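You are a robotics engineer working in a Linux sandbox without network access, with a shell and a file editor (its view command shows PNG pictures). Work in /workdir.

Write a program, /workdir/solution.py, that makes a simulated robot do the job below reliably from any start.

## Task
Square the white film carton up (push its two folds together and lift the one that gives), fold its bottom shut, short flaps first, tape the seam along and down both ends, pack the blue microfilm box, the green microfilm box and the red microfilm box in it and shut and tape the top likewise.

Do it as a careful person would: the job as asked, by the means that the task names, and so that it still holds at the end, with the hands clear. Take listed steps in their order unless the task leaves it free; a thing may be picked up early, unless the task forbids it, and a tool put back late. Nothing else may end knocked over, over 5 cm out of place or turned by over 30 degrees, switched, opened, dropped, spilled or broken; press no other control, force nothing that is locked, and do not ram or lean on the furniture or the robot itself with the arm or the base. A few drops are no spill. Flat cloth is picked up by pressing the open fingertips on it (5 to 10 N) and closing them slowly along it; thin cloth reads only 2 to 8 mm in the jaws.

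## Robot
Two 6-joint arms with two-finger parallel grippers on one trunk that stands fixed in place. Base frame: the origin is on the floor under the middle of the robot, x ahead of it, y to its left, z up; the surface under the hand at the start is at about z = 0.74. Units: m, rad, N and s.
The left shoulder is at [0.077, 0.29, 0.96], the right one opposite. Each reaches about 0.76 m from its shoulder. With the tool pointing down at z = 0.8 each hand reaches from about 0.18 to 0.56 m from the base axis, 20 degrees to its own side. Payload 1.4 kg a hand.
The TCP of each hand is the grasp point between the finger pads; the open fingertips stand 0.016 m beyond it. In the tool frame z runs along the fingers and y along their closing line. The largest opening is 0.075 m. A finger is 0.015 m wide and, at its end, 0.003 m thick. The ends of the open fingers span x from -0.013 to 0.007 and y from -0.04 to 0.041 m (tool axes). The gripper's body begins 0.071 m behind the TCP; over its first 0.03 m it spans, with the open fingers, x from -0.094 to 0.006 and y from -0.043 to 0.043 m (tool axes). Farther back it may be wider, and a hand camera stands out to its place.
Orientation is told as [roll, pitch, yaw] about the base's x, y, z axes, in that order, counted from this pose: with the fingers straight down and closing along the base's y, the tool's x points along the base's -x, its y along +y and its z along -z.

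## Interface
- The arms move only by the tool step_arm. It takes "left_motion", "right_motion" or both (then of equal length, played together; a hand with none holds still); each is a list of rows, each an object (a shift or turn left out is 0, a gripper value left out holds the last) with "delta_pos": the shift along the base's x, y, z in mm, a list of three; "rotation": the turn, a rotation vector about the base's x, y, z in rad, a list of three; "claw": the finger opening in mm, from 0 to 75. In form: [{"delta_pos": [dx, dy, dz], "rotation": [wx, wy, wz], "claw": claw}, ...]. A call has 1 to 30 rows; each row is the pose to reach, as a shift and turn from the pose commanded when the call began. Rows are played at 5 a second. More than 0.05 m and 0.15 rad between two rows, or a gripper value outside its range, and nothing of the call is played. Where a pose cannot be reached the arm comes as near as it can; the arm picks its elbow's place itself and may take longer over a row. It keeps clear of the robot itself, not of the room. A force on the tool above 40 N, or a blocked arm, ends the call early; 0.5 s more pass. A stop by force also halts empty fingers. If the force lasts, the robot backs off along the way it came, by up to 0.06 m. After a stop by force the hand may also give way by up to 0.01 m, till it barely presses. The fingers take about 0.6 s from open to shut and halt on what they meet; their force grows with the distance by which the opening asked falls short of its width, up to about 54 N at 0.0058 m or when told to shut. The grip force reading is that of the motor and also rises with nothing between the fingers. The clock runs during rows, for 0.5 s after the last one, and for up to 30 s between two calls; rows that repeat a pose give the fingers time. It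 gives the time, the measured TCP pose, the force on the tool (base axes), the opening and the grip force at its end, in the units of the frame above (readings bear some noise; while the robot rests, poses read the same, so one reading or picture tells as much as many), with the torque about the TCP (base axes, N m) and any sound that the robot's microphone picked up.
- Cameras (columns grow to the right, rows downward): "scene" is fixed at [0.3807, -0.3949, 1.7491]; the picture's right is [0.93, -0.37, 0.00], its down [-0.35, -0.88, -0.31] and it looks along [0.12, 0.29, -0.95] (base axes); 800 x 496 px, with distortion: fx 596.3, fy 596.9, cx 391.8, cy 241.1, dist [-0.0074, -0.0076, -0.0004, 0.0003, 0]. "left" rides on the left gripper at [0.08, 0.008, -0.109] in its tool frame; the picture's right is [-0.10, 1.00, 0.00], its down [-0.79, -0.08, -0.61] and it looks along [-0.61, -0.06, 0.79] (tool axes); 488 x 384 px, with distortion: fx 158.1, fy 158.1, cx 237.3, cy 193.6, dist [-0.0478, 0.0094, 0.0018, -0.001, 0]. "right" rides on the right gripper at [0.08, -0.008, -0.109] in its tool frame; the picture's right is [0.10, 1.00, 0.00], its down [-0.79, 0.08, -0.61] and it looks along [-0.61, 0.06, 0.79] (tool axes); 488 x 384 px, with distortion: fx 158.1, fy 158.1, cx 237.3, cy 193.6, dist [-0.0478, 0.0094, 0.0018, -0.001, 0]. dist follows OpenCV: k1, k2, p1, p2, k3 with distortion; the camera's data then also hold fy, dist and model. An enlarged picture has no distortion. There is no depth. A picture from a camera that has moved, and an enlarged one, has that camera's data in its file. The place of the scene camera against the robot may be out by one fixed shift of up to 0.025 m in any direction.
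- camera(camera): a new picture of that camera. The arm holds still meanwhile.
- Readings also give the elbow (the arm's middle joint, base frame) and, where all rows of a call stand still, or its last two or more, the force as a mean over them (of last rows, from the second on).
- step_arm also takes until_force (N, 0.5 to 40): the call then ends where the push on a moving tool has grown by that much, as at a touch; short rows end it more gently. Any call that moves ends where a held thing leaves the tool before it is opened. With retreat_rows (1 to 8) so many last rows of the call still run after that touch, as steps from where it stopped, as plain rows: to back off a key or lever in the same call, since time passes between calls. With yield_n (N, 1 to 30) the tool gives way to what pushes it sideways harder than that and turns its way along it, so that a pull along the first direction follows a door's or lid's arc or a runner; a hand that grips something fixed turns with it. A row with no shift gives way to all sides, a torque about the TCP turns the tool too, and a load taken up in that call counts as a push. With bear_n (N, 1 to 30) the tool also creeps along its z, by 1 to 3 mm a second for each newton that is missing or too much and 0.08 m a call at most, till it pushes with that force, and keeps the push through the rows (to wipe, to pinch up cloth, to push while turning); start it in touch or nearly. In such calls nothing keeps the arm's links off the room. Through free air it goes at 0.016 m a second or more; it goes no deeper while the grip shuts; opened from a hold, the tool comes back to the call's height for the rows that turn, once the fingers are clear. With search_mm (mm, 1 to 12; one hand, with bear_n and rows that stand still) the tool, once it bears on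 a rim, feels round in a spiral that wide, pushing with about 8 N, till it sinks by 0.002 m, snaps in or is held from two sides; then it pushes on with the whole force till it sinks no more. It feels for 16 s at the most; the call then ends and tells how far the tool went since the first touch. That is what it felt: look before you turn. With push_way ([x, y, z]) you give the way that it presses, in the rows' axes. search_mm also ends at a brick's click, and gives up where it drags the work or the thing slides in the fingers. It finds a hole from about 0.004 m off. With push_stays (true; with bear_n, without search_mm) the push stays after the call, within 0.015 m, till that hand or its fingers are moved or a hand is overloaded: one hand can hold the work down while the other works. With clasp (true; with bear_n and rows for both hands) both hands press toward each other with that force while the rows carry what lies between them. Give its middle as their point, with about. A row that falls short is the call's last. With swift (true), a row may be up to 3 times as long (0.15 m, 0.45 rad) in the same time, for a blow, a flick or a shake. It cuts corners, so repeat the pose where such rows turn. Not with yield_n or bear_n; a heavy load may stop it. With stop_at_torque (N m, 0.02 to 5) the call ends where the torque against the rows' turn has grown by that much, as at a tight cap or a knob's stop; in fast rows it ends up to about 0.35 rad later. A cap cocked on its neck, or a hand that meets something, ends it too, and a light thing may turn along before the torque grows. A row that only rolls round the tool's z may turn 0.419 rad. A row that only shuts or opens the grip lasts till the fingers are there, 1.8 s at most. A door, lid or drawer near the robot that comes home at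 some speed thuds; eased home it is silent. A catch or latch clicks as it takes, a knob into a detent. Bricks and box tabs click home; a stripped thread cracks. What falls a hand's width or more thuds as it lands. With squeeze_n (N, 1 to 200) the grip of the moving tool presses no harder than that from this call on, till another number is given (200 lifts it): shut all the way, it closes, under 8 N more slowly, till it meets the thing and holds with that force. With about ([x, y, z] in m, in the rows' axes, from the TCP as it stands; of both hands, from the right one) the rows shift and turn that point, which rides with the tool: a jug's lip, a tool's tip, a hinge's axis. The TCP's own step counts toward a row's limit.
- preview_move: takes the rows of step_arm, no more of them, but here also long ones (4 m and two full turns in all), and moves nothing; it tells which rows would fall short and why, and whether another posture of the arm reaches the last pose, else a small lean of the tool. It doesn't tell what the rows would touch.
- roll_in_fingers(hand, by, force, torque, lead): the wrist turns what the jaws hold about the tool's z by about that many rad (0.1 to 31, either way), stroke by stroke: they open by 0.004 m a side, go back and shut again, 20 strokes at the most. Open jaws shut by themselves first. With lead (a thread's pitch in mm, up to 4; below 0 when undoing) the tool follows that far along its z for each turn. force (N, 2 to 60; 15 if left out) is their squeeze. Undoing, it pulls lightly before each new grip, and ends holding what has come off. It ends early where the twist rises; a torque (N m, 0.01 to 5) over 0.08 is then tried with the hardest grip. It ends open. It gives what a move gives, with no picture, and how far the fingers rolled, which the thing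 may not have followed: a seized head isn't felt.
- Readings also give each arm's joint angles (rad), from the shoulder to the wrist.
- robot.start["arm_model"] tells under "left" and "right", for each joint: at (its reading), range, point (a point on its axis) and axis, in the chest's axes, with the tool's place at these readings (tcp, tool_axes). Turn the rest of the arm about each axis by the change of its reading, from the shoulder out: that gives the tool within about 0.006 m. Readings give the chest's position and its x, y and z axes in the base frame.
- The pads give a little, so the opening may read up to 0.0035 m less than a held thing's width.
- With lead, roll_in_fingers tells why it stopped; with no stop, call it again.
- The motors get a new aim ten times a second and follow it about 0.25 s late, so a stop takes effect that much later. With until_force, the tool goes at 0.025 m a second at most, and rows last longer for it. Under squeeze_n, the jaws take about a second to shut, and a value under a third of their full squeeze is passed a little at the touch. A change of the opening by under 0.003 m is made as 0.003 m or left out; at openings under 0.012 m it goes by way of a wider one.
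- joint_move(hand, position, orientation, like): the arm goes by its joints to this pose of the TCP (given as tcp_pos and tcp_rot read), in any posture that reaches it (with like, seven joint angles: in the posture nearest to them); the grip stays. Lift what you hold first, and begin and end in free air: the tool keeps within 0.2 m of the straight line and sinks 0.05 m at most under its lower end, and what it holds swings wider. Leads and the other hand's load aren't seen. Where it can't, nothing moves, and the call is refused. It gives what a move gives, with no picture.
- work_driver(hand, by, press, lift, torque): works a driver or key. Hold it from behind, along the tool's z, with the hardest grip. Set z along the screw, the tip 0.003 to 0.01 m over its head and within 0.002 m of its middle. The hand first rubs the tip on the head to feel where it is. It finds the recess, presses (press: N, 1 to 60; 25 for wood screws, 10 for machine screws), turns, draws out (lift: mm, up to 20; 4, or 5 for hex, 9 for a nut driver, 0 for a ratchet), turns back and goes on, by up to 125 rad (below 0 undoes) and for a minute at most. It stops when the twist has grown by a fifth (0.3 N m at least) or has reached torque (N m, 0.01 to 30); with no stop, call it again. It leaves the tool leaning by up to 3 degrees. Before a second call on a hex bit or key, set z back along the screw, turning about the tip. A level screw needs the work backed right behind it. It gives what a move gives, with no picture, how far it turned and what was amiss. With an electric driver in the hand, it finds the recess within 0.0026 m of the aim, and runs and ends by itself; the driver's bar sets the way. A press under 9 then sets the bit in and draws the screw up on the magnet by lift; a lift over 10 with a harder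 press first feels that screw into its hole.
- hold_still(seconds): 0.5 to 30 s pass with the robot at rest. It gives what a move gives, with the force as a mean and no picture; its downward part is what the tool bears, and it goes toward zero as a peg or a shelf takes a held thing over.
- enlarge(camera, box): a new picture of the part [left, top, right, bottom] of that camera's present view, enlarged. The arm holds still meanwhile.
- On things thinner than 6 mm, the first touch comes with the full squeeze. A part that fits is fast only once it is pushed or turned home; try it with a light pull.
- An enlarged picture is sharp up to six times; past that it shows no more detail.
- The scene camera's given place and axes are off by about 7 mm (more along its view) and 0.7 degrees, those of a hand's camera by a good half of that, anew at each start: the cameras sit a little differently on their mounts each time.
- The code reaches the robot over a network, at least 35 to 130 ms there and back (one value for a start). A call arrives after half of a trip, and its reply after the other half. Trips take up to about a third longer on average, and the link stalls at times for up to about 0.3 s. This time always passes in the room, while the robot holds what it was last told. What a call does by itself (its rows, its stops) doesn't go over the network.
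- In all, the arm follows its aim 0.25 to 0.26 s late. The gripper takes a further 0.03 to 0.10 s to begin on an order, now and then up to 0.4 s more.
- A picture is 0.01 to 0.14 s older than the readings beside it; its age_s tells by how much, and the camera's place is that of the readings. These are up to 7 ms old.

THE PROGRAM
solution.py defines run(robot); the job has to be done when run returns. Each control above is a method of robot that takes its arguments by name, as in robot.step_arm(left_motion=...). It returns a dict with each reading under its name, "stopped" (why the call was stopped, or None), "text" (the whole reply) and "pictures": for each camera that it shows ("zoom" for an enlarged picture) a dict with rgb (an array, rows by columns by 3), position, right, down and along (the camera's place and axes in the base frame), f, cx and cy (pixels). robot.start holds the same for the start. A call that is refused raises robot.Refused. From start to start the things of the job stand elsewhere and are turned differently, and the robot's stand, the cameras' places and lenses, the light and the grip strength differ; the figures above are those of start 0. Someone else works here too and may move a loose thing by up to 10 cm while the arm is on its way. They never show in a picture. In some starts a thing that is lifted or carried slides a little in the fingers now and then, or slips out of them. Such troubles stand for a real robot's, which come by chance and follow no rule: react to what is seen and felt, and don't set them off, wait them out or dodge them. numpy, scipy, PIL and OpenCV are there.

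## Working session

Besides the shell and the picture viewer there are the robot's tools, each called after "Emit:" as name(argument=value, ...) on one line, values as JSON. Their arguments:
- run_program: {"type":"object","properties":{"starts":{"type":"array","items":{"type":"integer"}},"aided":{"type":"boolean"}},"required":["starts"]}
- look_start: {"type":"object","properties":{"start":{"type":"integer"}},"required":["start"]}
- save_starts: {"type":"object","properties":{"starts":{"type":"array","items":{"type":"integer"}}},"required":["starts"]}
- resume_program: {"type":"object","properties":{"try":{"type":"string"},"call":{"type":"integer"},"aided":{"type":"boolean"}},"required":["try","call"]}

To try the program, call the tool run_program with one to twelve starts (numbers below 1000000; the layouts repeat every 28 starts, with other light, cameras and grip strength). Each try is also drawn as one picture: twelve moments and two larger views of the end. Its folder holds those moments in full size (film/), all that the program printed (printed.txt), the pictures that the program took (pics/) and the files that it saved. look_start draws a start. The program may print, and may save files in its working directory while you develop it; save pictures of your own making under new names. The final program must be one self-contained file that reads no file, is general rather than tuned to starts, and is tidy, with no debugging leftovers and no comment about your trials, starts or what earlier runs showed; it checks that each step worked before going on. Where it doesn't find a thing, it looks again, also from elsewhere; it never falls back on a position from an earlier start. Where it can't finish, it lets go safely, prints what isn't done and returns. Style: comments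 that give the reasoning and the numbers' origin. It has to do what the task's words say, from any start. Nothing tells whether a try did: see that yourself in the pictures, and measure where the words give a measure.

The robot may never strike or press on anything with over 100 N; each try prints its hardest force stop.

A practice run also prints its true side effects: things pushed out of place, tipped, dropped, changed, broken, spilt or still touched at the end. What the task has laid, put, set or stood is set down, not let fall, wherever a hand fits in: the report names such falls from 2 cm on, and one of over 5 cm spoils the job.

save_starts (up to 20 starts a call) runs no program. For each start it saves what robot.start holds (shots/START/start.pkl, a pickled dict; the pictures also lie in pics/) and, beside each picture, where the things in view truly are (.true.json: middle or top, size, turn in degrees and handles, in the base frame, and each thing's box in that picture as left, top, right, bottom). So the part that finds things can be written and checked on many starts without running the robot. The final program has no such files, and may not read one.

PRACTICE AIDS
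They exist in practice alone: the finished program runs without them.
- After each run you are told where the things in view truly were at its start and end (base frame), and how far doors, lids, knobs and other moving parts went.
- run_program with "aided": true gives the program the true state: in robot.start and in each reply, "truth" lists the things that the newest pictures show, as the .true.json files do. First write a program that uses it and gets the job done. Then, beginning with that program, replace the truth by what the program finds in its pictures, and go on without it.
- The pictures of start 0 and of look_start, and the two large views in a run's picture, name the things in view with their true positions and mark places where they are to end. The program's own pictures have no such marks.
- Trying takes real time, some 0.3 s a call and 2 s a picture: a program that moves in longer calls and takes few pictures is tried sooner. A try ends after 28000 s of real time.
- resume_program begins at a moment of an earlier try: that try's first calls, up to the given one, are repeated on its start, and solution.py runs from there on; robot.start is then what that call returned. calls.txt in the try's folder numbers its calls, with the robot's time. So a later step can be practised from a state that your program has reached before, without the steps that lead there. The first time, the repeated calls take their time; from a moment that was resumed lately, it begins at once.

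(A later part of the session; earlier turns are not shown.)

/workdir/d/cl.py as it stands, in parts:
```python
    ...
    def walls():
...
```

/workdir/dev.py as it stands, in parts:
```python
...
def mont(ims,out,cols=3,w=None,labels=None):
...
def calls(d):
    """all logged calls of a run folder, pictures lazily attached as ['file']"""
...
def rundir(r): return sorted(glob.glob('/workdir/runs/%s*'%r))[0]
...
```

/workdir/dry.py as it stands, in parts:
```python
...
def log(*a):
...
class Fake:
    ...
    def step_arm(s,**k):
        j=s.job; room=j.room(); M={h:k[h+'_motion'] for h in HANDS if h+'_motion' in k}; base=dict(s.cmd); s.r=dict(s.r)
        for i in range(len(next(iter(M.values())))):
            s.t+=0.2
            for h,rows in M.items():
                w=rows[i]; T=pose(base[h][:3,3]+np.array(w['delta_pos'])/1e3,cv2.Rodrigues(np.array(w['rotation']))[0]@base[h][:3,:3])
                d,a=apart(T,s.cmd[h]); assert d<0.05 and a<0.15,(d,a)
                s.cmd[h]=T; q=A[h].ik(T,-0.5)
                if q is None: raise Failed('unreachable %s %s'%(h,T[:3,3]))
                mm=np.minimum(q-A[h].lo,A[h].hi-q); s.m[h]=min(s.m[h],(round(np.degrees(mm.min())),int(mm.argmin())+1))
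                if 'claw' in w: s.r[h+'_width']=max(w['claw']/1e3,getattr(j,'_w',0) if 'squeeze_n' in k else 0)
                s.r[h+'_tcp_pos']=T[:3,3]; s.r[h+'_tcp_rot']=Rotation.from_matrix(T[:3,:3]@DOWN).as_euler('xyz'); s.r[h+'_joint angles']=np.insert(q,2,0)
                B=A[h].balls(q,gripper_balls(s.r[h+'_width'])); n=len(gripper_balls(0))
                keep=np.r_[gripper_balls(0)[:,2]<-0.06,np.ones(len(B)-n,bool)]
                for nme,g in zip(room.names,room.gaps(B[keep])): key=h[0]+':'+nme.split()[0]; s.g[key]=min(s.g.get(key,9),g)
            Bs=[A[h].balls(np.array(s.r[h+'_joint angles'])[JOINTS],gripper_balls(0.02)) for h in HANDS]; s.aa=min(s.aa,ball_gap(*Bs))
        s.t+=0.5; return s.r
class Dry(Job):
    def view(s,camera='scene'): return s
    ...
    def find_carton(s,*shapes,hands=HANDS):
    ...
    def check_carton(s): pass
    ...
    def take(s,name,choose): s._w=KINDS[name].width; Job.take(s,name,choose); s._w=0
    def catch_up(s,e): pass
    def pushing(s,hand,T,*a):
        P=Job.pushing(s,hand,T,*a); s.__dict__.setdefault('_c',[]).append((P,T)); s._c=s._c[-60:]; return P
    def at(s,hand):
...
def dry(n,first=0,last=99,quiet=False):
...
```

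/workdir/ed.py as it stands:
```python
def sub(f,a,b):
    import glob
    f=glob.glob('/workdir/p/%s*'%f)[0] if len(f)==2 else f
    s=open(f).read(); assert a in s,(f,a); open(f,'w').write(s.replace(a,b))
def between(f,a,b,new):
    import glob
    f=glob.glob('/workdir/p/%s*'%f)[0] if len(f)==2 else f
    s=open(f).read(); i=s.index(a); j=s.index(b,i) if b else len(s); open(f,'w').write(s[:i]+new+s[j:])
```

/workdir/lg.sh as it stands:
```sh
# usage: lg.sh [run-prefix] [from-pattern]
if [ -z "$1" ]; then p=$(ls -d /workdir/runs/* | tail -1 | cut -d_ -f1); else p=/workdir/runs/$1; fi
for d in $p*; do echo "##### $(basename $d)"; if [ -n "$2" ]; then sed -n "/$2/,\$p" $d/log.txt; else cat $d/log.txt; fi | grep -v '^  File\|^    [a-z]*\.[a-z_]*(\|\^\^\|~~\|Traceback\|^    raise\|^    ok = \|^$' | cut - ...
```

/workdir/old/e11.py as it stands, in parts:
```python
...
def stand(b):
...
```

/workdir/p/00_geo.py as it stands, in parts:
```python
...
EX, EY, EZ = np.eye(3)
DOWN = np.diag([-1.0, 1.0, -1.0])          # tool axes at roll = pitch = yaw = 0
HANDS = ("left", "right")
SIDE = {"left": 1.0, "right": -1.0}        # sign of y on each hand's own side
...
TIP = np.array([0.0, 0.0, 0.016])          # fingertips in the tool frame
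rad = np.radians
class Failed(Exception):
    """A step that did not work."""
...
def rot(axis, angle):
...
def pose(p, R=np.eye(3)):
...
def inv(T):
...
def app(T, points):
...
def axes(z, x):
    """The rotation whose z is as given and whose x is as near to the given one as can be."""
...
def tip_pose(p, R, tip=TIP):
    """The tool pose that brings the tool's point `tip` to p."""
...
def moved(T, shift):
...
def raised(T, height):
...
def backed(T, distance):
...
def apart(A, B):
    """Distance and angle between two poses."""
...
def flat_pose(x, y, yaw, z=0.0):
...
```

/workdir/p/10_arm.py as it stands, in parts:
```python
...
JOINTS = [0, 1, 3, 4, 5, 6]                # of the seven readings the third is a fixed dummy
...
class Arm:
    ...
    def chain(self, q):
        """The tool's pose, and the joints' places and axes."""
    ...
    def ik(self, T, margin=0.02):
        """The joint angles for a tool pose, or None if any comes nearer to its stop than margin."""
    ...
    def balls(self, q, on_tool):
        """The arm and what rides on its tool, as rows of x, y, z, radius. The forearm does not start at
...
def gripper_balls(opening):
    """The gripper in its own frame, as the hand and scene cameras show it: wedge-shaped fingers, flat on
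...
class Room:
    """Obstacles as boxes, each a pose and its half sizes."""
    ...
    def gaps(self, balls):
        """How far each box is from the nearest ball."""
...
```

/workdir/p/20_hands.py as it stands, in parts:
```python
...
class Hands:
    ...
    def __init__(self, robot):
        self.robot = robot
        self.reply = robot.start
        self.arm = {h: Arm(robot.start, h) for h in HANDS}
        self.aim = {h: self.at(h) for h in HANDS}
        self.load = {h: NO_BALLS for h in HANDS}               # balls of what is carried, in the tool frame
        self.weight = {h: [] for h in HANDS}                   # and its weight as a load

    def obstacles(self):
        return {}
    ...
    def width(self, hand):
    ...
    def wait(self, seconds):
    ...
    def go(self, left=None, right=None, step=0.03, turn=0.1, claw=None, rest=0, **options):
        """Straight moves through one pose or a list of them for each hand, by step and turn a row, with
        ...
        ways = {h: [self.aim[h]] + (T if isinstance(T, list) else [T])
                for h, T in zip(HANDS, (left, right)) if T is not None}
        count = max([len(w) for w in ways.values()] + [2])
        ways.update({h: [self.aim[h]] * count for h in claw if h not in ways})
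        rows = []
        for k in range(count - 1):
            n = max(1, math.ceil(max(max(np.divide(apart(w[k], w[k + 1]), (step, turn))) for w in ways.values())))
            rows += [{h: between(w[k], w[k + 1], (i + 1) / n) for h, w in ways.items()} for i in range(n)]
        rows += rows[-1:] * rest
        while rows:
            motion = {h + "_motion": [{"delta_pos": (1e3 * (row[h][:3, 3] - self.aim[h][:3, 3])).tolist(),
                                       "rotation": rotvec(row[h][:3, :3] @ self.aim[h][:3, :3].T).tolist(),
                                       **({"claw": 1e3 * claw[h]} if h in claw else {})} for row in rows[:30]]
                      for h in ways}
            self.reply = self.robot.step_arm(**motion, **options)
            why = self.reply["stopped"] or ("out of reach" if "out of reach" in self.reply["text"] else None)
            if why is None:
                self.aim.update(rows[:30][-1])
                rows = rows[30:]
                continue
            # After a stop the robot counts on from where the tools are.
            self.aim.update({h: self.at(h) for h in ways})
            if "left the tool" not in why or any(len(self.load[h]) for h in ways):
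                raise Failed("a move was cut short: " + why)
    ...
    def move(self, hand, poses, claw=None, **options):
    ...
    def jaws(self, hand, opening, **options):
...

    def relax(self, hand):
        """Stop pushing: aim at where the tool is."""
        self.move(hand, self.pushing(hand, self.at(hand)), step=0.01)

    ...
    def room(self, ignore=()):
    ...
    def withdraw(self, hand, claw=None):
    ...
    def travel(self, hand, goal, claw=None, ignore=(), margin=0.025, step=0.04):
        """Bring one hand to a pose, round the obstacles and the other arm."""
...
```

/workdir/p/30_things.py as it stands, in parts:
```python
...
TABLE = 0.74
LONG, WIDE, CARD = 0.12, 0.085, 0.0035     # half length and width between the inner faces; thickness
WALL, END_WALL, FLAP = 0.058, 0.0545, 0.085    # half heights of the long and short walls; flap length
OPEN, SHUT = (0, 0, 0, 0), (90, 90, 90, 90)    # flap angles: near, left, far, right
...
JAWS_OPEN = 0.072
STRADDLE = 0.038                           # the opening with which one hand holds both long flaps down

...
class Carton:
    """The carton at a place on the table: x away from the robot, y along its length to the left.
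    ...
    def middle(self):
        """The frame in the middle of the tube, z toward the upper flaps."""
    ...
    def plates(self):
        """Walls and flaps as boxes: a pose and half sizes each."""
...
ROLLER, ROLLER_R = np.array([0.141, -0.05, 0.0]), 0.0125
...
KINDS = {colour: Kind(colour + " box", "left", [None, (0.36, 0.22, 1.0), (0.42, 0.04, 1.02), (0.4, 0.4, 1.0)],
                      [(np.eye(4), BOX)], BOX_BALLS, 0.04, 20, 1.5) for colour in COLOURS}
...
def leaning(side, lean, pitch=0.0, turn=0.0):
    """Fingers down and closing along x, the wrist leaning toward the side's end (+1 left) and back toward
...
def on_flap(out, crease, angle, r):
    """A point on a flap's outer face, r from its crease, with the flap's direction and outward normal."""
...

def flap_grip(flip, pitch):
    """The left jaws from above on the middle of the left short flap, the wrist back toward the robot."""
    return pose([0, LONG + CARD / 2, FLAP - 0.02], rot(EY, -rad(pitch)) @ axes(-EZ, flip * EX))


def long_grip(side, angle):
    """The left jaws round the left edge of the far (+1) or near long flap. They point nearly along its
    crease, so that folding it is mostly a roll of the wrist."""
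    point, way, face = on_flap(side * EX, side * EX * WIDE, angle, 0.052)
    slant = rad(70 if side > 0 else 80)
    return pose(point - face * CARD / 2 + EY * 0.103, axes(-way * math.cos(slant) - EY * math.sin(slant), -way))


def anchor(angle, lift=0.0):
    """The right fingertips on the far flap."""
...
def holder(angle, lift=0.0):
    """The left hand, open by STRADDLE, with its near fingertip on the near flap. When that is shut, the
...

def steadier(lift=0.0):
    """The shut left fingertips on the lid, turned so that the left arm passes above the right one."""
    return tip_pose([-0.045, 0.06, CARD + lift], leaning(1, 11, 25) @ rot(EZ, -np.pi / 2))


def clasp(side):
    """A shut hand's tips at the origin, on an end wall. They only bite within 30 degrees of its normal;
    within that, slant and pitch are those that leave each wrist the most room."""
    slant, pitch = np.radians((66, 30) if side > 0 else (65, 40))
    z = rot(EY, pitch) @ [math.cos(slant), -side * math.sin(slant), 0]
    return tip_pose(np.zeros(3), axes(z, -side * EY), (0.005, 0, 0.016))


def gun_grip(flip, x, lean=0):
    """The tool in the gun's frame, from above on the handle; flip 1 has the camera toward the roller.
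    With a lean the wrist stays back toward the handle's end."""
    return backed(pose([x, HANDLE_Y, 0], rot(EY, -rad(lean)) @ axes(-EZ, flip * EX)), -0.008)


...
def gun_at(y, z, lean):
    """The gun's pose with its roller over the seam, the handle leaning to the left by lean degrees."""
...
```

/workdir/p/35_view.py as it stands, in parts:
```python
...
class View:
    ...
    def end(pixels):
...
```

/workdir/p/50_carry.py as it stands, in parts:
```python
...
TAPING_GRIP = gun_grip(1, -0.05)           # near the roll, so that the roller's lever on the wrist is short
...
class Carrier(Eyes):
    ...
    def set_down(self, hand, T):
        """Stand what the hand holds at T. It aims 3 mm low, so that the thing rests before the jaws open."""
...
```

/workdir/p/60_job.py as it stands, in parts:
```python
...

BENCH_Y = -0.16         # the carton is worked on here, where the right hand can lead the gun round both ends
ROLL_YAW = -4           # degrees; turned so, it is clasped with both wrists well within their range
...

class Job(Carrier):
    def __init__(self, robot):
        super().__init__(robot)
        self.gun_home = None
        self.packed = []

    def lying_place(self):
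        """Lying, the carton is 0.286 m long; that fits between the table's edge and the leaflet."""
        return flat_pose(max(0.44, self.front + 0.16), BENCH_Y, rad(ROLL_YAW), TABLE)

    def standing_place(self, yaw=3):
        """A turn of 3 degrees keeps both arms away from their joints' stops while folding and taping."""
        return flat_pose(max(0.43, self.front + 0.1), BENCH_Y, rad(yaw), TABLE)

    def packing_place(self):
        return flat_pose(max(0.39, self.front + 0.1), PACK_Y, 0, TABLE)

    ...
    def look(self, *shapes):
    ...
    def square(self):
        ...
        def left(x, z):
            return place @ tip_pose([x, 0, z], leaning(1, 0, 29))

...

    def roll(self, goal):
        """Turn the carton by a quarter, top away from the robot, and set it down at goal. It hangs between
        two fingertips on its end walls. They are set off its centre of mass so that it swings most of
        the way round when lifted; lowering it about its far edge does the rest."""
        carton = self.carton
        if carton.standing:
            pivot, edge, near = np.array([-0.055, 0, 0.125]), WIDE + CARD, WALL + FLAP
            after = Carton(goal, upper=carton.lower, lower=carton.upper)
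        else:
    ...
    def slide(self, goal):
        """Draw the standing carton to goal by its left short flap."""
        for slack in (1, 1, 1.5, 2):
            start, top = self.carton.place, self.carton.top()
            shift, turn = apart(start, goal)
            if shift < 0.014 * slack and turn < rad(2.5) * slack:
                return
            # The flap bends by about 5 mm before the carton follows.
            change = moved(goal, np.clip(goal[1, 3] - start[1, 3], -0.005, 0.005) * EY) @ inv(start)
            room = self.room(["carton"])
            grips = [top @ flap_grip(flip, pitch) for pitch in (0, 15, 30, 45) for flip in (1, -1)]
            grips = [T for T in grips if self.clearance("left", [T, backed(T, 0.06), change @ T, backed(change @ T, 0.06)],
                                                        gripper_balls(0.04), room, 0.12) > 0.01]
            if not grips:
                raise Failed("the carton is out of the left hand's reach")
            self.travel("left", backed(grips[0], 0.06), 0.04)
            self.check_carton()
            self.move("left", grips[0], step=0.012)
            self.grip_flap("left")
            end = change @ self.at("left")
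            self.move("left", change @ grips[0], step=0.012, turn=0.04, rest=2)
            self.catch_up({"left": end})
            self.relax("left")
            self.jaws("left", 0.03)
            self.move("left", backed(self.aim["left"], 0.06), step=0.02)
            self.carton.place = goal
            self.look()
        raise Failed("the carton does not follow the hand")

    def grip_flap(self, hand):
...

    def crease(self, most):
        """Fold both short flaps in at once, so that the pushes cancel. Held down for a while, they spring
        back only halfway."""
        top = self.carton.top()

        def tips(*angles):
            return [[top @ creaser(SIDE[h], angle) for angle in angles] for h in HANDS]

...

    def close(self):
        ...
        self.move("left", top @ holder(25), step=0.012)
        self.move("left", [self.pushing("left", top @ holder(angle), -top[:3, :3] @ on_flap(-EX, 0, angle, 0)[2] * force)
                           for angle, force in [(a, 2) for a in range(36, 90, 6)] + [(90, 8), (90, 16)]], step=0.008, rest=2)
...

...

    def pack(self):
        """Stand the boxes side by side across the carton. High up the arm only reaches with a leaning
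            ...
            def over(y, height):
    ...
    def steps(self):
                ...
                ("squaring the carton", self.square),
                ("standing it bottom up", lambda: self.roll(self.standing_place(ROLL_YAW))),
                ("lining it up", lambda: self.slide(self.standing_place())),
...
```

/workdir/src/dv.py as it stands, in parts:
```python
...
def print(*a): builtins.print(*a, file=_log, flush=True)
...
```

View /workdir/v/a.jpg

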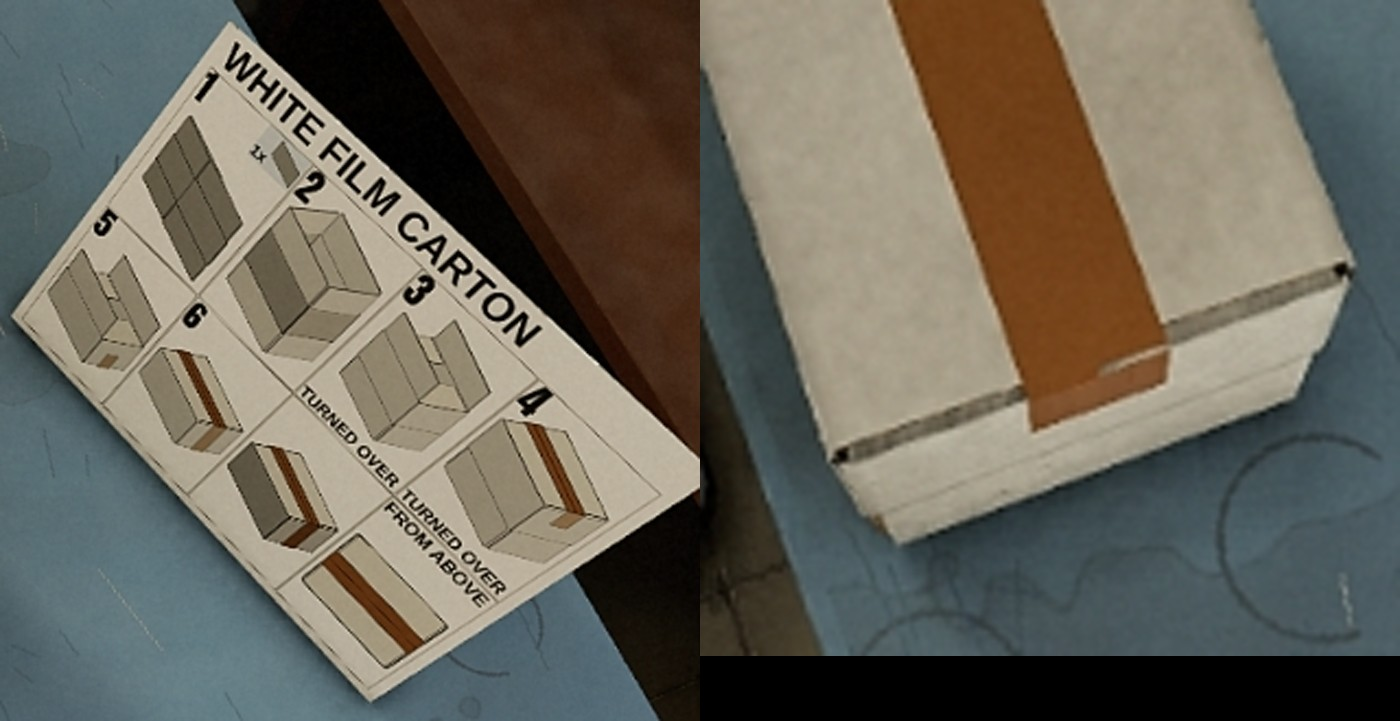

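```bash
cd /workdir; cp -r p old/p_v1; python3 - <<'E'
from ed import *
# hands
sub('20',"""        self.weight = {h: [] for h in HANDS}                   # and its weight as a load
""","""        self.weight = {h: [] for h in HANDS}                   # and its weight as a load
        self.heard = ""                                        # the sounds during the last move
""")
sub('20',"""        rows += rows[-1:] * rest
""","""        rows += rows[-1:] * rest
        self.heard = ""
""")
sub('20',"""            why = self.reply["stopped"]""","""            self.heard += str(self.reply.get("heard", ""))
            why = self.reply["stopped"]""")
between('20',"    def relax(self, hand):","    def catch_up",'''    def bear(self, hand, force=(0, 0, 0)):
        """Push with this force, and no other, from where the tool is."""
        self.move(hand, self.pushing(hand, self.at(hand), force), step=0.008, rest=1)

''')
# things
sub('30',"STRADDLE = 0.038 ","STRADDLE = 0.05  ")
between('30',"def flap_grip(flip, pitch):","def long_grip",'''def flap_grip(side, pitch):
    """Jaws on the left or right short flap, in the frame of the carton's middle. The wrist is back toward
    the near wall by pitch."""
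    return pose([-0.02, side * (LONG + CARD / 2), END_WALL + FLAP - 0.013], rot(EY, -rad(pitch)) @ DOWN)


''')
between('30',"def steadier(lift=0.0):","def gun_grip",'''def steadier(lift=0.0):
    """The shut left fingertips on the lid. Of all poses this keeps the left arm farthest above the right
    one, while that leads the gun down the left end wall."""
    heading = rot(EZ, rad(-42))
    R = axes(heading @ rot(EY, -rad(32)) @ -EZ, -heading[:, 0]) @ rot(EZ, rad(-26))
    return tip_pose([-0.018, 0.062, CARD + lift], R)


def clasp(side, slant, turn):
    """A shut hand's tips at the origin, on an end wall; a slant of 90 degrees is square to it. Only the
    pads bite, and they only touch within 30 degrees of that. The hand is rolled by turn, top away."""
    z = rot(EY, rad(25)) @ [math.cos(rad(slant)), -side * math.sin(rad(slant)), 0]
    return tip_pose(np.zeros(3), axes(z, -side * EY) @ rot(EZ, -side * rad(turn)), (0.005, 0, 0.016))


''')
# job
between('60',"BENCH_Y = ","class Job",'''BENCH_Y = -0.16         # the carton is taped here, where the right hand can lead the gun round both ends
PACK_Y = 0.09           # and packed here, where the left hand reaches straight down into all of it
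SLOTS = (-0.062, 0, 0.062)     # along the carton: room for a finger between boxes, and for the gripper at the ends
CLEAR_Y = 0.27          # while it is squared, the carton leans out to y = 0.245


''')
between('60',"    def lying_place(self):","    def packing_place",'''    def lying_place(self):
        """Straight ahead, where both hands can turn the carton over. Lying, it is 0.286 m long; that fits
        between the table's edge and the leaflet."""
        return flat_pose(max(0.445, self.front + 0.16), 0, 0, TABLE)

    def standing_place(self):
        """A turn of 3 degrees keeps both arms away from their joints' stops while folding and taping."""
        return flat_pose(max(0.43, self.front + 0.1), BENCH_Y, rad(3), TABLE)

''')
between('60',"    def roll(self, goal):","    def crease(self, most):",'''    def stand(self, goal):
        """Take the carton by its two open short flaps, raise it if it lies, and stand it at goal."""
        start = self.carton.middle()
        after = replace(self.carton, place=goal, standing=True, square=90.0)
        weight = CARTON_WEIGHT + sum(KINDS[colour].weight for colour in self.packed)

        def grips(middle, pitch, load=weight):
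            return [self.pushing(h, middle @ flap_grip(SIDE[h], pitch), load / 2 * EZ, (0, 0, 0)) for h in HANDS]

        def carry(middles, pitch):
            self.go(*map(list, zip(*[grips(middle, pitch) for middle in middles])), step=0.012, turn=0.05, rest=1)

        def tilted(angle, lift=0.008):
            """The middle of the carton on its way up from lying, with its lowest edge lift above the table."""
            a = rad(angle)
            height = (after.middle()[2, 3] - TABLE) * math.sin(a) + (WIDE + CARD) * math.cos(a)
            place = between(self.carton.place, flat_pose(goal[0, 3], 0, 0, TABLE), angle / 90)
            return place @ pose(EZ * (height + lift), rot(EY, a - np.pi / 2))

        # Lying, the long flaps leave the hands just one angle; standing, the arms only reach with a lean.
        pitch = 25 if self.carton.standing else -19
        for hand, T in zip(HANDS, grips(start, pitch, 0)):
            self.travel(hand, backed(T, 0.055), 0.045, margin=0.015)
        self.check_carton()
        self.go(*grips(start, pitch, 0), step=0.012)
        self.grip_flaps(*HANDS)
        if not self.carton.standing:
            # The wrists can't follow a quarter turn, so halfway up each takes a new grip while the other holds.
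            carry([raised(start, 0.008)] + [tilted(angle) for angle in range(5, 46, 5)] + [tilted(45, 0)], pitch)
            pitch = 25
            for hand, T in zip(HANDS, grips(tilted(45, 0), pitch)):
                self.jaws(hand, 0.018)
                self.move(hand, T, turn=0.08, rest=1)
                self.grip_flaps(hand)
            carry([tilted(angle) for angle in range(45, 91, 5)], pitch)
        else:
            carry([raised(start, 0.008)], pitch)
        carry([raised(after.middle(), 0.008)], pitch)
        self.go(*grips(after.middle(), pitch, 0), step=0.005, rest=1)
        self.go(claw=dict.fromkeys(HANDS, 0.03), rest=3)
        self.go(*[backed(self.aim[h], 0.055) for h in HANDS], step=0.02)
        self.carton = after
        self.look()

    def grip_flaps(self, *hands):
        self.go(claw=dict.fromkeys(hands, 0.0), rest=2, squeeze_n=30)
        self.wait(0.5)
        log("    flap", *[self.width(h) for h in hands])  #D
        if not all(0.0012 < self.width(h) < 0.006 for h in hands):
            raise Failed("a flap is not between the fingers")

    def push_over(self):
        """Push the taped carton to the middle of the table, with two spread fingertips on its right end."""
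        def tips(place, gap):
            return place @ tip_pose([0, -LONG - CARD - gap, 0.15], leaning(-1, 40, 20))

        start = self.carton.place
        goal = flat_pose(self.standing_place()[0, 3], 0, 0, TABLE)
        self.travel("right", tips(start, 0.035), JAWS_OPEN, margin=0.018)
        self.check_carton()
        self.move("right", [tips(start, 0.004), tips(goal, 0.002)], step=0.008, rest=1)
        self.move("right", tips(goal, 0.035), step=0.015)
        self.carton.place = goal
        self.look()

    def lay_down(self):
        """Lay the carton on its far side, so that its open flaps face the robot. With those under it there
        is nothing to grip, so it is clasped between two fingertips on its end walls. They are set off its
        centre of mass, so that it swings most of the way round when lifted; lowering it about its far
        edge does the rest."""
        carton, goal = self.carton, self.lying_place()
        pivot = np.array([-0.068, 0, 0.15])
        span = 2 * (LONG + CARD)

        def tips(axle, turn, press=0.0, lift=0.0, back=0.0):
            # The wrists have only just the range for this slant, and less of it farther apart.
            return [self.pushing(h, axle @ pose(SIDE[h] * (span / 2 + back) * EY) @ clasp(SIDE[h], 77 - 150 * back, turn),
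                                 lift * EZ - SIDE[h] * press * axle[:3, 1]) for h in HANDS]

        def carry(axles, turn, step):
            self.go(*map(list, zip(*[tips(axle, turn, 10, CARTON_WEIGHT / 2) for axle in axles])), step=step, rest=2)

        axle = carton.place @ pose(pivot)
        for hand, T in zip(HANDS, tips(axle, -30, back=0.026)):
            self.travel(hand, T, 0.0, margin=0.015)
        self.check_carton()
        self.go(*tips(axle, -30), step=0.008)
        # The fingertips are not quite where they are read, so the carton itself tells their distance.
        for _ in range(2):
            self.go(*tips(axle, -30, 10), step=0.005, rest=2)
            left, right = (app(inv(axle) @ self.at(h), (0.005, 0, 0.016)) for h in HANDS)
            span = left[1] - right[1]
            log("    span", span, left, right, self.reply["left_ft_force"], self.reply["right_ft_force"])  #D
            if abs(span - 2 * (LONG + CARD)) > 0.022:
                raise Failed("the fingertips have not met the carton's end walls")
        arm = pivot - (WIDE + CARD) * EX
        arc = [goal @ pose(rot(EY, rad(angle)) @ arm - (WALL + FLAP) * EX) for angle in np.linspace(66, 90, 5)]
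        height = np.linalg.norm(arm) + 0.016
        carry([pose(app(carton.place, [pivot[0] + 0.05, 0, height]), goal[:3, :3])], 10, 0.008)
        carry([moved(arc[0], [-0.01, 0, TABLE + height - arc[0][2, 3]])], 10, 0.012)
        self.wait(1)
        self.view()  #D
        carry(arc, 10, 0.008)
        self.go(*tips(arc[-1], 10, back=0.004), step=0.006)
        self.go(*tips(arc[-1], 0, back=0.026), step=0.012)
        self.carton = Carton(goal, upper=carton.lower, lower=carton.upper)
        self.look(self.carton, replace(carton, place=goal))
        if self.carton.standing:
            raise Failed("the carton has not turned over")

''')
sub('60','self.grip_flap("left")','self.grip_flaps("left")')
between('60',"""        self.move("left", [self.pushing("left", top @ holder(angle)""","    def pack(self):",'''        # It takes 5 N to fold the flap on at the fingertip.
        self.move("left", [self.pushing("left", top @ holder(angle), -top[:3, :3] @ on_flap(-EX, 0, angle, 0)[2] * force)
                           for angle, force in [(36, 2), *((a, 4.5) for a in range(45, 91, 5)), (90, 12)]], step=0.008, rest=2)
        log("    holder", app(inv(top) @ self.at("left"), TIP))  #D
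        self.bear("left", -15 * EZ)
        self.carton.upper = SHUT
        self.move("right", raised(top @ anchor(90), 0.05), step=0.01)
        self.bear("left", -15 * EZ)
        self.find_carton(hands=["right"])
        log("    holder", app(inv(self.carton.top()) @ self.at("left"), TIP))  #D

    def tape(self):
        """Lead the gun's roller up the right end wall, along the seam and down the left end wall. Its
        points are y, z and the gun's lean, in the frame of the carton's top."""
        self.take("gun", lambda T: TAPING_GRIP)
        _, grip, park = self.held["right"]
        top = self.carton.top()
        roller = app(inv(grip), ROLLER)
        # Where the roller is read, less where it truly is: the gun's weight tips it toward the robot.
        offset = np.array([0.007, 0, 0.004])

        def aim(point, out=EZ, lift=0.0, force=0.0):
            return self.pushing("right", top @ moved(gun_at(*point), offset + out * lift) @ grip,
                                -force * top[:3, :3] @ out, roller)

        def lead(*aims):
            """Tells how often the tape was heard to come off the roll."""
            self.move("right", list(aims), step=0.005, turn=0.05, rest=1)
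            log("      roller", (1e3 * app(inv(top) @ self.at("right"), roller)).round(), (1e3 * offset).round(), self.heard)  #D
            return self.heard.count("rip")

        def land(point, out):
            """Set the roller on the face with the normal `out`, and learn from the touch where that is."""
            rips = lead(aim(point, out, 0.012), aim(point, out), aim(point, out, 0, ROLLER_FORCE))
            offset[:] += out * np.dot(out, app(inv(top) @ self.at("right"), roller) - offset - (0, *point[:2]))
            return rips + lead(aim(point, out, 0, ROLLER_FORCE))

        def lay(points, out, first=1):
            """Roll on from point to point. The tape only takes within about 13 mm of the seam, so where
            none is heard to run, the stretch is done again farther and farther to either side."""
            for k in range(first, len(points)):
                rips = land(points[0], out) if k == 1 else 0
                rips += lead(aim(points[k], out, 0, ROLLER_FORCE))
                for shift in (0.012, -0.024, 0.034, -0.044, None):
                    if rips:
                        break
                    if shift is None:
                        raise Failed("the tape does not stick")
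                    lead(aim(points[k], out), aim(points[k], out, 0.012))
                    offset[0] += shift
                    back = points[max(k - 2, 0):k + 1]
                    lead(*[aim(point, out, 0.012) for point in back[::-1]])
                    rips = land(back[0], out) + lead(*[aim(point, out, 0, ROLLER_FORCE) for point in back[1:]])

        wall, lid = LONG + CARD + ROLLER_R, CARD + ROLLER_R
        seam = [(-0.112, lid, 15), (-0.07, lid, 15), (-0.03, lid, 15), (0.01, lid, 15), (0.05, lid, 15),
                (0.08, lid, 25), (0.112, lid, 80)]
        self.travel("right", top @ gun_at(-wall - 0.04, -0.055, -25) @ grip, margin=0.02, step=0.03)
        self.check_carton()
        lay([(-wall, -0.055, -25), (-wall, -0.003, -25)], -EY)
        # The flaps' cut edges would catch the roller, so it keeps off the corners.
        lead(aim((-wall, 0.008, -20), -EY, 0, 2), aim((-wall, lid + 0.006, -10)), aim((-0.112, lid + 0.012, 10)))
        offset[1] = 0
        lay(seam[:2], EZ)
        # The tape now holds the flaps, and the left hand gets out of the way.
        self.bear("left")
        self.move("left", raised(self.aim["left"], 0.04), step=0.01)
        self.withdraw("left", 0.0)
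        lay(seam, EZ, 2)
        lead(aim((0.112, lid, 88), EZ, 0, ROLLER_FORCE))
        # The carton would slide away from the roller on its end wall, so the left hand comes back on the lid.
        self.travel("left", top @ steadier(0.025), margin=0.015)
        self.move("left", [top @ steadier(), self.pushing("left", top @ steadier(), -10 * EZ)], step=0.006, rest=1)
        self.bear("left", -14 * EZ)
        self.view()  #D
        lead(aim((0.112, lid + 0.008, 88)), aim((wall + 0.01, lid + 0.004, 90)))
        lay([(wall, -0.008, 95), (wall, -0.055, 95)], EY)
        self.view()  #D
        # Tipped back, the gun brings its blade to the tape, which parts as the gun is drawn away.
        lead(aim((wall, -0.055, 80), EY, 0, 4), aim((wall + 0.004, -0.055, 68), EY, 0, 4), aim((wall + 0.035, -0.055, 70)))
        lead(aim((wall + 0.065, -0.045, 72)))
        self.view()  #D
        self.bear("left")
        self.move("left", top @ steadier(0.025), step=0.01)
        self.withdraw("left")
        self.set_down("right", park)
        self.look()

''')
sub('60',"CLEAR_Y = 0.27 ","CARTON_WEIGHT = 1.2\nROLLER_FORCE = 6        # N; the tape takes from about 3 N on\nCLEAR_Y = 0.27 ")
between('60','''                ("standing it bottom up"''',None,'''                ("standing it bottom up", lambda: self.stand(self.standing_place())),
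                ("folding the bottom shut", self.close),
                ("taping the bottom", self.tape),
                ("pushing it to the middle", self.push_over),
                ("laying it on its side", self.lay_down),
                ("standing it upright", lambda: self.stand(self.packing_place())),
                ("packing the boxes", self.pack),
                ("carrying it back", lambda: self.stand(self.standing_place())),
                ("folding the top shut", self.close),
                ("taping the top", self.tape),
                ("putting the tape gun back", self.return_gun)]
''')
sub('dry.py',"s.t+=0.5; return s.r","s.t+=0.5; s.r['heard']='rip'; return s.r")
sub('dry.py',"    def catch_up(s,e): pass","    def catch_up(s,e): pass\n    def grip_flaps(s,*h): s.go(claw=dict.fromkeys(h,0.003))")
E
python3 dry.py 0; E=0.375 python3 dry.py 0 3
```

```text
0 0 finding the things t=8 cpu=0.3 (3, 4) (3, 4) arms 178 {} 
0 1 moving the tape gun as t=23 cpu=0.4 (99, None) (5, 4) arms 534 {} 
0 2 moving the boxes aside t=75 cpu=3.9 (4, 4) (99, None) arms 430 {} 
0 3 pulling the flat carto t=101 cpu=1.2 (3, 4) (3, 4) arms 125 {} 
0 4 squaring the carton t=162 cpu=0.9 (6, 4) (8, 4) arms 24 {} 
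0 5 standing it bottom up t=193 cpu=1.4 (8, 3) (8, 3) arms 94 {'l:table': 5, 'l:stand': 5, 'r:table': 5, 'r:stand': 5} FAILED a pose is out of reach
```

```bash
cd /workdir; cat > t6.py <<'E'
exec(open('dry.py').read().split("if __name__")[0])
import traceback
j=dry(0,9,4)
C=j.carton
for pitch in (-14,-19,-24):
  for dx in (-0.02,0,0.01):
    T=C.middle()@flap_grip(1,pitch)@pose([0,0,0]); T=raised(T,dx+0.02)
    o=[]
    for back in (0,0.055):
        q=A['left'].ik(backed(T,back),-0.3); room=j.room(['carton flap 1','carton flap 3']); g=room.gaps(A['left'].balls(q,gripper_balls(0.045)))
        o+=[np.degrees(np.minimum(q-A['left'].lo,A['left'].hi-q)).round(),[(n,round(x*1e3)) for n,x in zip(room.names,g) if x<0.02]]
    print(pitch,dx,*o)
try: j.steps()[5][1]()
except Failed: print(traceback.format_exc()[-900:])
E
python3 t6.py
```

```text
-14 -0.02 [117.  81.  11.   1.  35.  99.] [('table', -7), ('stand', -7), ('carton flap 2 1', 19)] [104.  93.   6.  18.  23.  86.] [('table', 12), ('stand', 6)]
-14 0 [117.  90.  10.   9.  35.  99.] [('table', 13), ('stand', 13), ('carton flap 2 1', 12)] [104. 103.   6.  29.  23.  86.] []
-14 0.01 [117.  95.  10.  13.  35.  99.] [('carton flap 2 1', 11)] [104.  98.   6.  34.  23.  86.] []
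-19 -0.02 [119.  90.  12.  18.  38.  94.] [('table', 5), ('stand', 5), ('carton flap 2 1', 9)] [107. 102.   8.  38.  28.  81.] []
-19 0 [119.  99.  12.  26.  38.  94.] [('carton flap 2 1', 4)] [107.  93.   9.  48.  28.  81.] []
-19 0.01 [119. 103.  12.  30.  38.  94.] [('carton flap 2 1', 6)] [107.  88.   9.  52.  28.  81.] []
-24 -0.02 [121.  97.  14.  32.  42.  90.] [('table', 18), ('stand', 18), ('carton flap 2 1', 3)] [109.  94.  10.  53.  33.  79.] []
-24 0 [121. 101.  14.  40.  42.  90.] [('carton flap 2 1', 1)] [109.  86.  12.  62.  33.  79.] []
-24 0.01 [121.  98.  15.  44.  42.  90.] [('carton flap 2 1', 6)] [109.  83.  13.  66.  33.  79.] []
~~~~~^^^^^^^^^^^^^^^^^^^^^^^^^^^^^^^^^^^^^^^^
  File "/workdir/p/60_job.py", line 171, in carry
    self.go(*map(list, zip(*[grips(middle, pitch) for middle in middles])), step=0.012, turn=0.05, rest=1)
                             ~~~~~^^^^^^^^^^^^^^^
  File "/workdir/p/60_job.py", line 168, in grips
    return [self.pushing(h, middle @ flap_grip(SIDE[h], pitch), load / 2 * EZ, (0, 0, 0)) for h in HANDS]
            ~~~~~~~~~~~~^^^^^^^^^^^^^^^^^^^^^^^^^^^^^^^^^^^^^^^^^^^^^^^^^^^^^^^^^^^^^^^^^
  File "<string>", line 45, in pushing
  File "/workdir/p/20_hands.py", line 45, in pushing
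    return self.arm[hand].against(T, self.weight[hand] + [(at, -np.asarray(force, float))])
           ~~~~~~~~~~~~~~~~~~~~~~^^^^^^^^^^^^^^^^^^^^^^^^^^^^^^^^^^^^^^^^^^^^^^^^^^^^^^^^^^
  File "/workdir/p/10_arm.py", line 76, in against
    raise Failed("a pose is out of reach")
Failed: a pose is out of reach
```

```bash
cd /workdir; python3 - <<'E'
from ed import *
sub('30',"pose([-0.02, side * (LONG + CARD / 2), END_WALL + FLAP - 0.013]","pose([-0.012, side * (LONG + CARD / 2), END_WALL + FLAP - 0.01]")
E
cat > t6.py <<'E'
exec(open('dev.py').read())
for x,y,yaw,lower in ((0.43,-0.16,3,OPEN),(0.475,-0.16,3,OPEN),(0.43,-0.16,3,SHUT),(0.475,-0.16,3,SHUT),(0.39,0.09,0,SHUT),(0.475,0.09,0,SHUT)):
    C=Carton(flat_pose(x,y,rad(yaw),TABLE),True,lower=lower); room=Room({k:v for k,v in C.plates().items() if k in('flap 0 1','flap 2 1')})
    o=[]
    for pitch in (20,30,40,50,60):
        m=99;g=9;k=0
        for h in HANDS:
            for T in (raised(C.middle()@flap_grip(SIDE[h],pitch),0.008),backed(C.middle()@flap_grip(SIDE[h],pitch),0.055)):
                q=A[h].ik(T,-0.3)
                if q is None: m=-99; continue
                mm=np.degrees(np.minimum(q-A[h].lo,A[h].hi-q))
                if mm.min()<m: m=mm.min(); k=mm.argmin()+1
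                g=min(g,room.gaps(A[h].balls(q,gripper_balls(0.045))).min())
        o.append('%d: %.0f/%d g%.0f'%(pitch,m,k,g*1e3))
    print(x,y,lower[0],*o,sep='  ')
E
python3 t6.py
```

```text
0.43  -0.16  0  20: -99/0 g57  30: -99/4 g49  40: 14/4 g40  50: 30/4 g30  60: 36/5 g18
0.475  -0.16  0  20: -99/0 g57  30: -99/0 g49  40: 11/4 g40  50: 32/4 g30  60: 40/5 g18
0.43  -0.16  90  20: 5/4 g57  30: 22/4 g49  40: 36/4 g40  50: 38/3 g30  60: 25/3 g18
0.475  -0.16  90  20: -99/0 g57  30: 18/4 g49  40: 35/4 g40  50: 45/3 g30  60: 32/3 g18
0.39  0.09  90  20: 22/4 g57  30: 34/4 g49  40: 45/4 g40  50: 35/3 g30  60: 23/3 g18
0.475  0.09  90  20: 14/4 g57  30: 32/4 g49  40: 48/4 g40  50: 47/3 g30  60: 34/3 g18
```

```bash
cd /workdir; python3 - <<'E'
from ed import *
sub('60',"pitch = 25 if self.carton.standing else -19","pitch = 43 if self.carton.standing else -19")
sub('60',"""range(5, 46, 5)] + [tilted(45, 0)], pitch)
            pitch = 25""","""range(5, 51, 5)] + [tilted(50, 0)], pitch)
            pitch = 43""")
sub('60',"grips(tilted(45, 0), pitch)","grips(tilted(50, 0), pitch)")
sub('60',"tilted(angle) for angle in range(45, 91, 5)","tilted(angle) for angle in range(50, 91, 5)")
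E
python3 dry.py 0 4; E=0.375 python3 dry.py 0 3
```

```text
0 4 squaring the carton t=162 cpu=0.9 (6, 4) (8, 4) arms 24 {} 
0 5 standing it bottom up t=206 cpu=1.7 (8, 3) (3, 4) arms 92 {} 
0 6 folding the bottom shu t=300 cpu=2.8 (12, 5) (3, 4) arms 42 {'l:carton': -13, 'r:carton': -13} 
0 7 taping the bottom t=419 cpu=3.4 (18, 4) (5, 4) arms 34 {} 
0 8 pushing it to the midd t=434 cpu=0.5 (99, None) (3, 4) arms 479 {'r:carton': -22} 
0 9 laying it on its side t=464 cpu=1.0 (9, 5) (3, 4) arms 234 {} 
0 10 standing it upright t=513 cpu=2.3 (8, 3) (3, 4) arms 92 {} 
0 11 packing the boxes t=598 cpu=2.9 (11, 4) (99, None) arms 330 {'l:carton': -1} 
0 12 carrying it back t=624 cpu=0.9 (3, 4) (3, 4) arms 110 {} 
0 13 folding the top shut t=719 cpu=1.2 (8, 4) (3, 4) arms 42 {'l:carton': -11, 'r:carton': -13} 
0 14 taping the top t=838 cpu=1.6 (11, 4) (5, 4) arms 42 {} 
0 15 putting the tape gun b t=863 cpu=0.4 (21, 4) (21, 4) arms 503 {} 
```

```bash
cd /workdir; cat > t6.py <<'E'
exec(open('dry.py').read().split("if __name__")[0])
j=dry(0,9,3); r=j.robot; old=Fake.step_arm
def sa(s,**k):
    s.aa=9; o=old(s,**k); print(round(s.t),round(s.aa*1e3),app(s.cmd['left'],TIP),app(s.cmd['right'],TIP)); return o
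Fake.step_arm=sa
j.steps()[4][1]()
E
python3 t6.py
```

```text
106 228 [0.349 0.    0.78 ] [ 0.216 -0.456  1.004]
109 193 [0.349 0.    0.78 ] [ 0.459 -0.306  0.779]
111 194 [0.349 0.    0.762] [ 0.459 -0.306  0.753]
112 196 [0.349 0.    0.74 ] [ 0.459 -0.306  0.731]
115 168 [0.294 0.    0.736] [ 0.459 -0.306  0.731]
117 175 [0.325 0.    0.736] [ 0.459 -0.306  0.731]
119 190 [0.327 0.    0.72 ] [ 0.459 -0.306  0.733]
125 113 [0.327 0.    0.72 ] [ 0.459 -0.197  0.877]
131 24 [0.327 0.    0.72 ] [ 0.459 -0.016  0.854]
160 24 [0.327 0.    0.72 ] [ 0.459 -0.211  0.921]
162 130 [0.269 0.    0.8  ] [ 0.459 -0.211  0.921]
```

```bash
cd /workdir; python3 - <<'E'
from ed import *
sub('60',"tip_pose([x, 0, z], leaning(1, 0, 29))","tip_pose([x, 0.012, z], leaning(1, 5, 29))")
E
python3 dry.py 0 4 4;  python3 dry.py 3 1; python3 mk.py
```

```text
0 4 squaring the carton t=162 cpu=0.6 (7, 4) (8, 4) arms 11 {} 
3 1 moving the tape gun as t=22 cpu=0.2 (99, None) (6, 4) arms 533 {} 
3 2 moving the boxes aside t=75 cpu=2.4 (9, 4) (99, None) arms 420 {} 
3 3 pulling the flat carto t=106 cpu=0.6 (3, 4) (4, 4) arms 105 {} 
3 4 squaring the carton t=171 cpu=0.6 (7, 4) (4, 4) arms 13 {} 
3 5 standing it bottom up t=217 cpu=1.0 (8, 3) (4, 4) arms 81 {} 
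3 6 folding the bottom shu t=313 cpu=1.5 (12, 5) (4, 4) arms 42 {'l:carton': -13, 'r:carton': -13} 
3 7 taping the bottom t=436 cpu=2.1 (18, 4) (4, 4) arms 34 {} 
3 8 pushing it to the midd t=451 cpu=0.3 (99, None) (4, 4) arms 479 {'r:carton': -22} 
3 9 laying it on its side t=482 cpu=0.6 (9, 5) (4, 4) arms 235 {'l:green': 9} 
3 10 standing it upright t=536 cpu=1.6 (8, 3) (4, 4) arms 81 {} 
3 11 packing the boxes t=621 cpu=1.8 (6, 4) (99, None) arms 338 {'l:carton': -1} 
3 12 carrying it back t=647 cpu=0.6 (32, 4) (4, 4) arms 108 {} 
3 13 folding the top shut t=742 cpu=1.3 (13, 4) (4, 4) arms 42 {'l:carton': -11, 'r:carton': -13} 
3 14 taping the top t=866 cpu=1.8 (11, 4) (4, 4) arms 42 {} 
3 15 putting the tape gun b t=886 cpu=0.3 (21, 4) (5, 4) arms 503 {} 
```

Emit:
run_program(starts=[0], aided=true)

```text
start 0: the program ran to its end; ended at 235 s after 100 calls; force stops 0; side effects: none; picture: runs/073_start0/film.png
truly, at the start (base frame, m): blue microfilm box middle [0.567, 0.081, 0.789], turned -43.0 degrees; white film carton inside top [0.431, -0.14, 0.828], turned -84.0 degrees; green microfilm box middle [0.513, 0.218, 0.789], turned -129.0 degrees; red microfilm box middle [0.404, 0.153, 0.789], turned 63.0 degrees; white film carton left bottom flap middle [0.382, -0.11, 0.749], turned to 0.0 degrees (shut 90.0, open 0.0); white film carton front bottom flap middle [0.382, -0.146, 0.742], turned to 0.0 degrees (shut 90.0, open 0.0); white film carton left wall middle [0.479, -0.1, 0.749], turned to 2.0 degrees (shut 90.0, open 0.0); white film carton back bottom flap middle [0.4, -0.314, 0.752], turned to 0.0 degrees (shut 90.0, open 0.0); white film carton back wall middle [0.5, -0.304, 0.752], turned to 178.0 degrees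 (shut 90.0, open 0.0); white film carton left top flap middle [0.576, -0.09, 0.749], turned to 0.0 degrees (shut 90.0, open 0.0); white film carton front top flap middle [0.583, -0.124, 0.742], turned to 0.0 degrees (shut 90.0, open 0.0); white film carton back top flap middle [0.601, -0.293, 0.752], turned to 0.0 degrees (shut 90.0, open 0.0)
truly, at the end (base frame, m): white film carton middle [0.483, 0.004, 0.742], turned -89.0 degrees; blue microfilm box middle [0.521, 0.344, 0.789], turned -93.0 degrees; white film carton inside top [0.431, 0.003, 0.829], turned -89.0 degrees; green microfilm box middle [0.343, 0.345, 0.789], turned -93.0 degrees; red microfilm box middle [0.421, 0.344, 0.789], turned 87.0 degrees; white film carton front bottom flap middle [0.382, 0.002, 0.742], turned to -0.0 degrees (shut 90.0, open 0.0); white film carton left bottom flap middle [0.383, 0.125, 0.829], turned to 0.3 degrees (shut 90.0, open 0.0); white film carton right wall middle [0.486, -0.117, 0.829], turned to 90.5 degrees (shut 90.0, open 0.0); white film carton back bottom flap middle [0.382, 0.004, 0.915], turned to 0.0 degrees (shut 90.0, open 0.0); white film carton right bottom flap middle [0.389, -0.119, 0.829], turned to -0.0 degrees (shut 90.0, open 0.0); white film carton right top flap middle [0.583, -0.114, 0.829], turned to -0.0 degrees (shut 90.0, open 0.0); white film carton left wall middle [0.481, 0.127, 0.829], turned to 90.5 degrees (shut 90.0, open 0.0); white film carton back wall middle [0.483, 0.006, 0.915], turned to 89.5 degrees (shut 90.0, open 0.0); white film carton back top flap middle [0.585, 0.008, 0.915], turned to 0.0 degrees (shut 90.0, open 0.0); white film carton left top flap middle [0.578, 0.129, 0.829], turned to 0.0 degrees (shut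 90.0, open 0.0); white film carton front top flap middle [0.585, 0.007, 0.742], turned to 0.0 degrees (shut 90.0, open 0.0)
truly, parts that move: white film carton left bottom flap turns from 90 (shut) to 0 (open) degrees: 0 at the start, 0 to 0.4 on the way, 0.3 at the end; white film carton front bottom flap turns from 90 (shut) to 0 (open) degrees: 0 at the start, 0 to 0.4 on the way, -0 at the end; white film carton left wall turns from 90 (shut) to 0 (open) degrees: 2 at the start, 2 to 133.8 on the way, 90.5 at the end; white film carton back bottom flap turns from 90 (shut) to 0 (open) degrees: 0 at the start, 0 to 0 on the way, 0 at the end; white film carton back wall turns from 90 (shut) to 0 (open) degrees: 178 at the start, 46.2 to 178 on the way, 89.5 at the end; white film carton left top flap turns from 90 (shut) to 0 (open) degrees: 0 at the start, 0 to 0 on the way, 0 at the end; white film carton front top flap turns from 90 (shut) to 0 (open) degrees: 0 at the start, 0 to 0 on the way, 0 at the end; white film carton back top flap turns from 90 (shut) to 0 (open) degrees: 0 at the start, 0 to 0 on the way, 0 at the end
FAIL 5 standing it bottom up <run_path>.Failed: a move was cut short: out of reach
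```

```bash
cd /workdir; sh lg.sh "" "== 3"
```

```text
##### 073_start0
== 3 pulling the flat carton into reach t=138 cpu=4
    carton [ 0.479 -0.137  0.099] 2.0 False 1.0 0.0
    check 0.004 0.0 117
    carton [ 0.456 -0.002  0.02 ] 2.0 False 0.84 0.0
    C [0.458, -0.002, 0.742] yaw -88.0 tilt 0 | b [0.521, 0.344, 0.789] -93 | g [0.343, 0.345, 0.789] -93 | r [0.421, 0.344, 0.789] 87 | G [0.359, -0.654, 0.769] 34
== 4 squaring the carton t=170 cpu=5
    check 0.003 0.01 272
    levels 0.00027924396331190267 0.0025225889784903366
    carton [0.48  0.005 0.01 ] 90 False 0.95 0.0
    C [0.483, 0.004, 0.742] yaw -89.0 tilt 0 lew=90 | b [0.521, 0.344, 0.789] -93 | g [0.343, 0.345, 0.789] -93 | r [0.421, 0.344, 0.789] 87 | G [0.359, -0.654, 0.769] 34
== 5 standing it bottom up t=232 cpu=6
      234.4 left hand out of reach, approached as far as the arm can: row 6 (row 6: the arm would meet the robot's body; short by 0.006 m and 0.087 rad)
    ("standing it bottom up", lambda: self.stand(self.standing_place())),
<run_path>.Failed: a move was cut short: out of reach
    C [0.483, 0.004, 0.742] yaw -89.0 tilt 0 lew=90 | b [0.521, 0.344, 0.789] -93 | g [0.343, 0.345, 0.789] -93 | r [0.421, 0.344, 0.789] 87 | G [0.359, -0.654, 0.769] 34
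```

```bash
cd /workdir; cat > t6.py <<'E'
exec(open('dev.py').read())
C=calls(rundir('073')); c=[c for c in C if c['name']=='step_arm'][-1]; r=c['reply']
for h in HANDS: print(h,r[h+'_tcp_pos'],r[h+'_tcp_rot'],np.degrees(r[h+'_joint angles']).round())
q=np.array(r['left_joint angles'])[JOINTS]; T,j,d=A['left'].chain(q); print(j,app(T,[[0.087,0,-0.12],[-0.044,0,-0.167]]))
M=Carton(flat_pose(0.48,0,0,TABLE)).middle()
for b in (0,0.03,0.055):
    P=backed(M@flap_grip(1,-19),b); q=A['left'].ik(P,-0.2); T,j,d=A['left'].chain(q); print(b,np.degrees(q).round(),j[2:5])
mont([C[-3]['file'],rundir('073')+'/film/'+sorted(os.listdir(rundir('073')+'/film'))[-1]],'a.jpg',2,700)
E
python3 t6.py
```

```text
left [0.2802, 0.0369, 0.8093] [0.663, -0.442, -1.246] [ 67.  20.   0. 135.  -3. 126.  -5.]
right [0.4541, -0.22, 0.9341] [0.674, -0.318, -0.23] [ -3.  17.   0. 103.  34.  55.  12.]
[[0.06  0.3   0.919]
 [0.068 0.282 0.96 ]
 [0.103 0.198 1.208]
 [0.164 0.052 1.012]
 [0.178 0.02  0.947]
 [0.202 0.015 0.921]] [[0.172 0.126 0.858]
 [0.177 0.02  0.947]]
0 [ 50.  26. 161. -68. 137.  21.] [[0.146 0.196 1.198]
 [0.166 0.172 0.947]
 [0.208 0.122 0.912]]
0.03 [ 56.  19. 164. -62. 142.  26.] [[0.119 0.211 1.209]
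 [0.144 0.174 0.961]
 [0.179 0.122 0.922]]
0.055 [ 62.  13. 166. -53. 146.  31.] [[0.097 0.231 1.218]
 [0.127 0.174 0.974]
 [0.156 0.122 0.93 ]]
```

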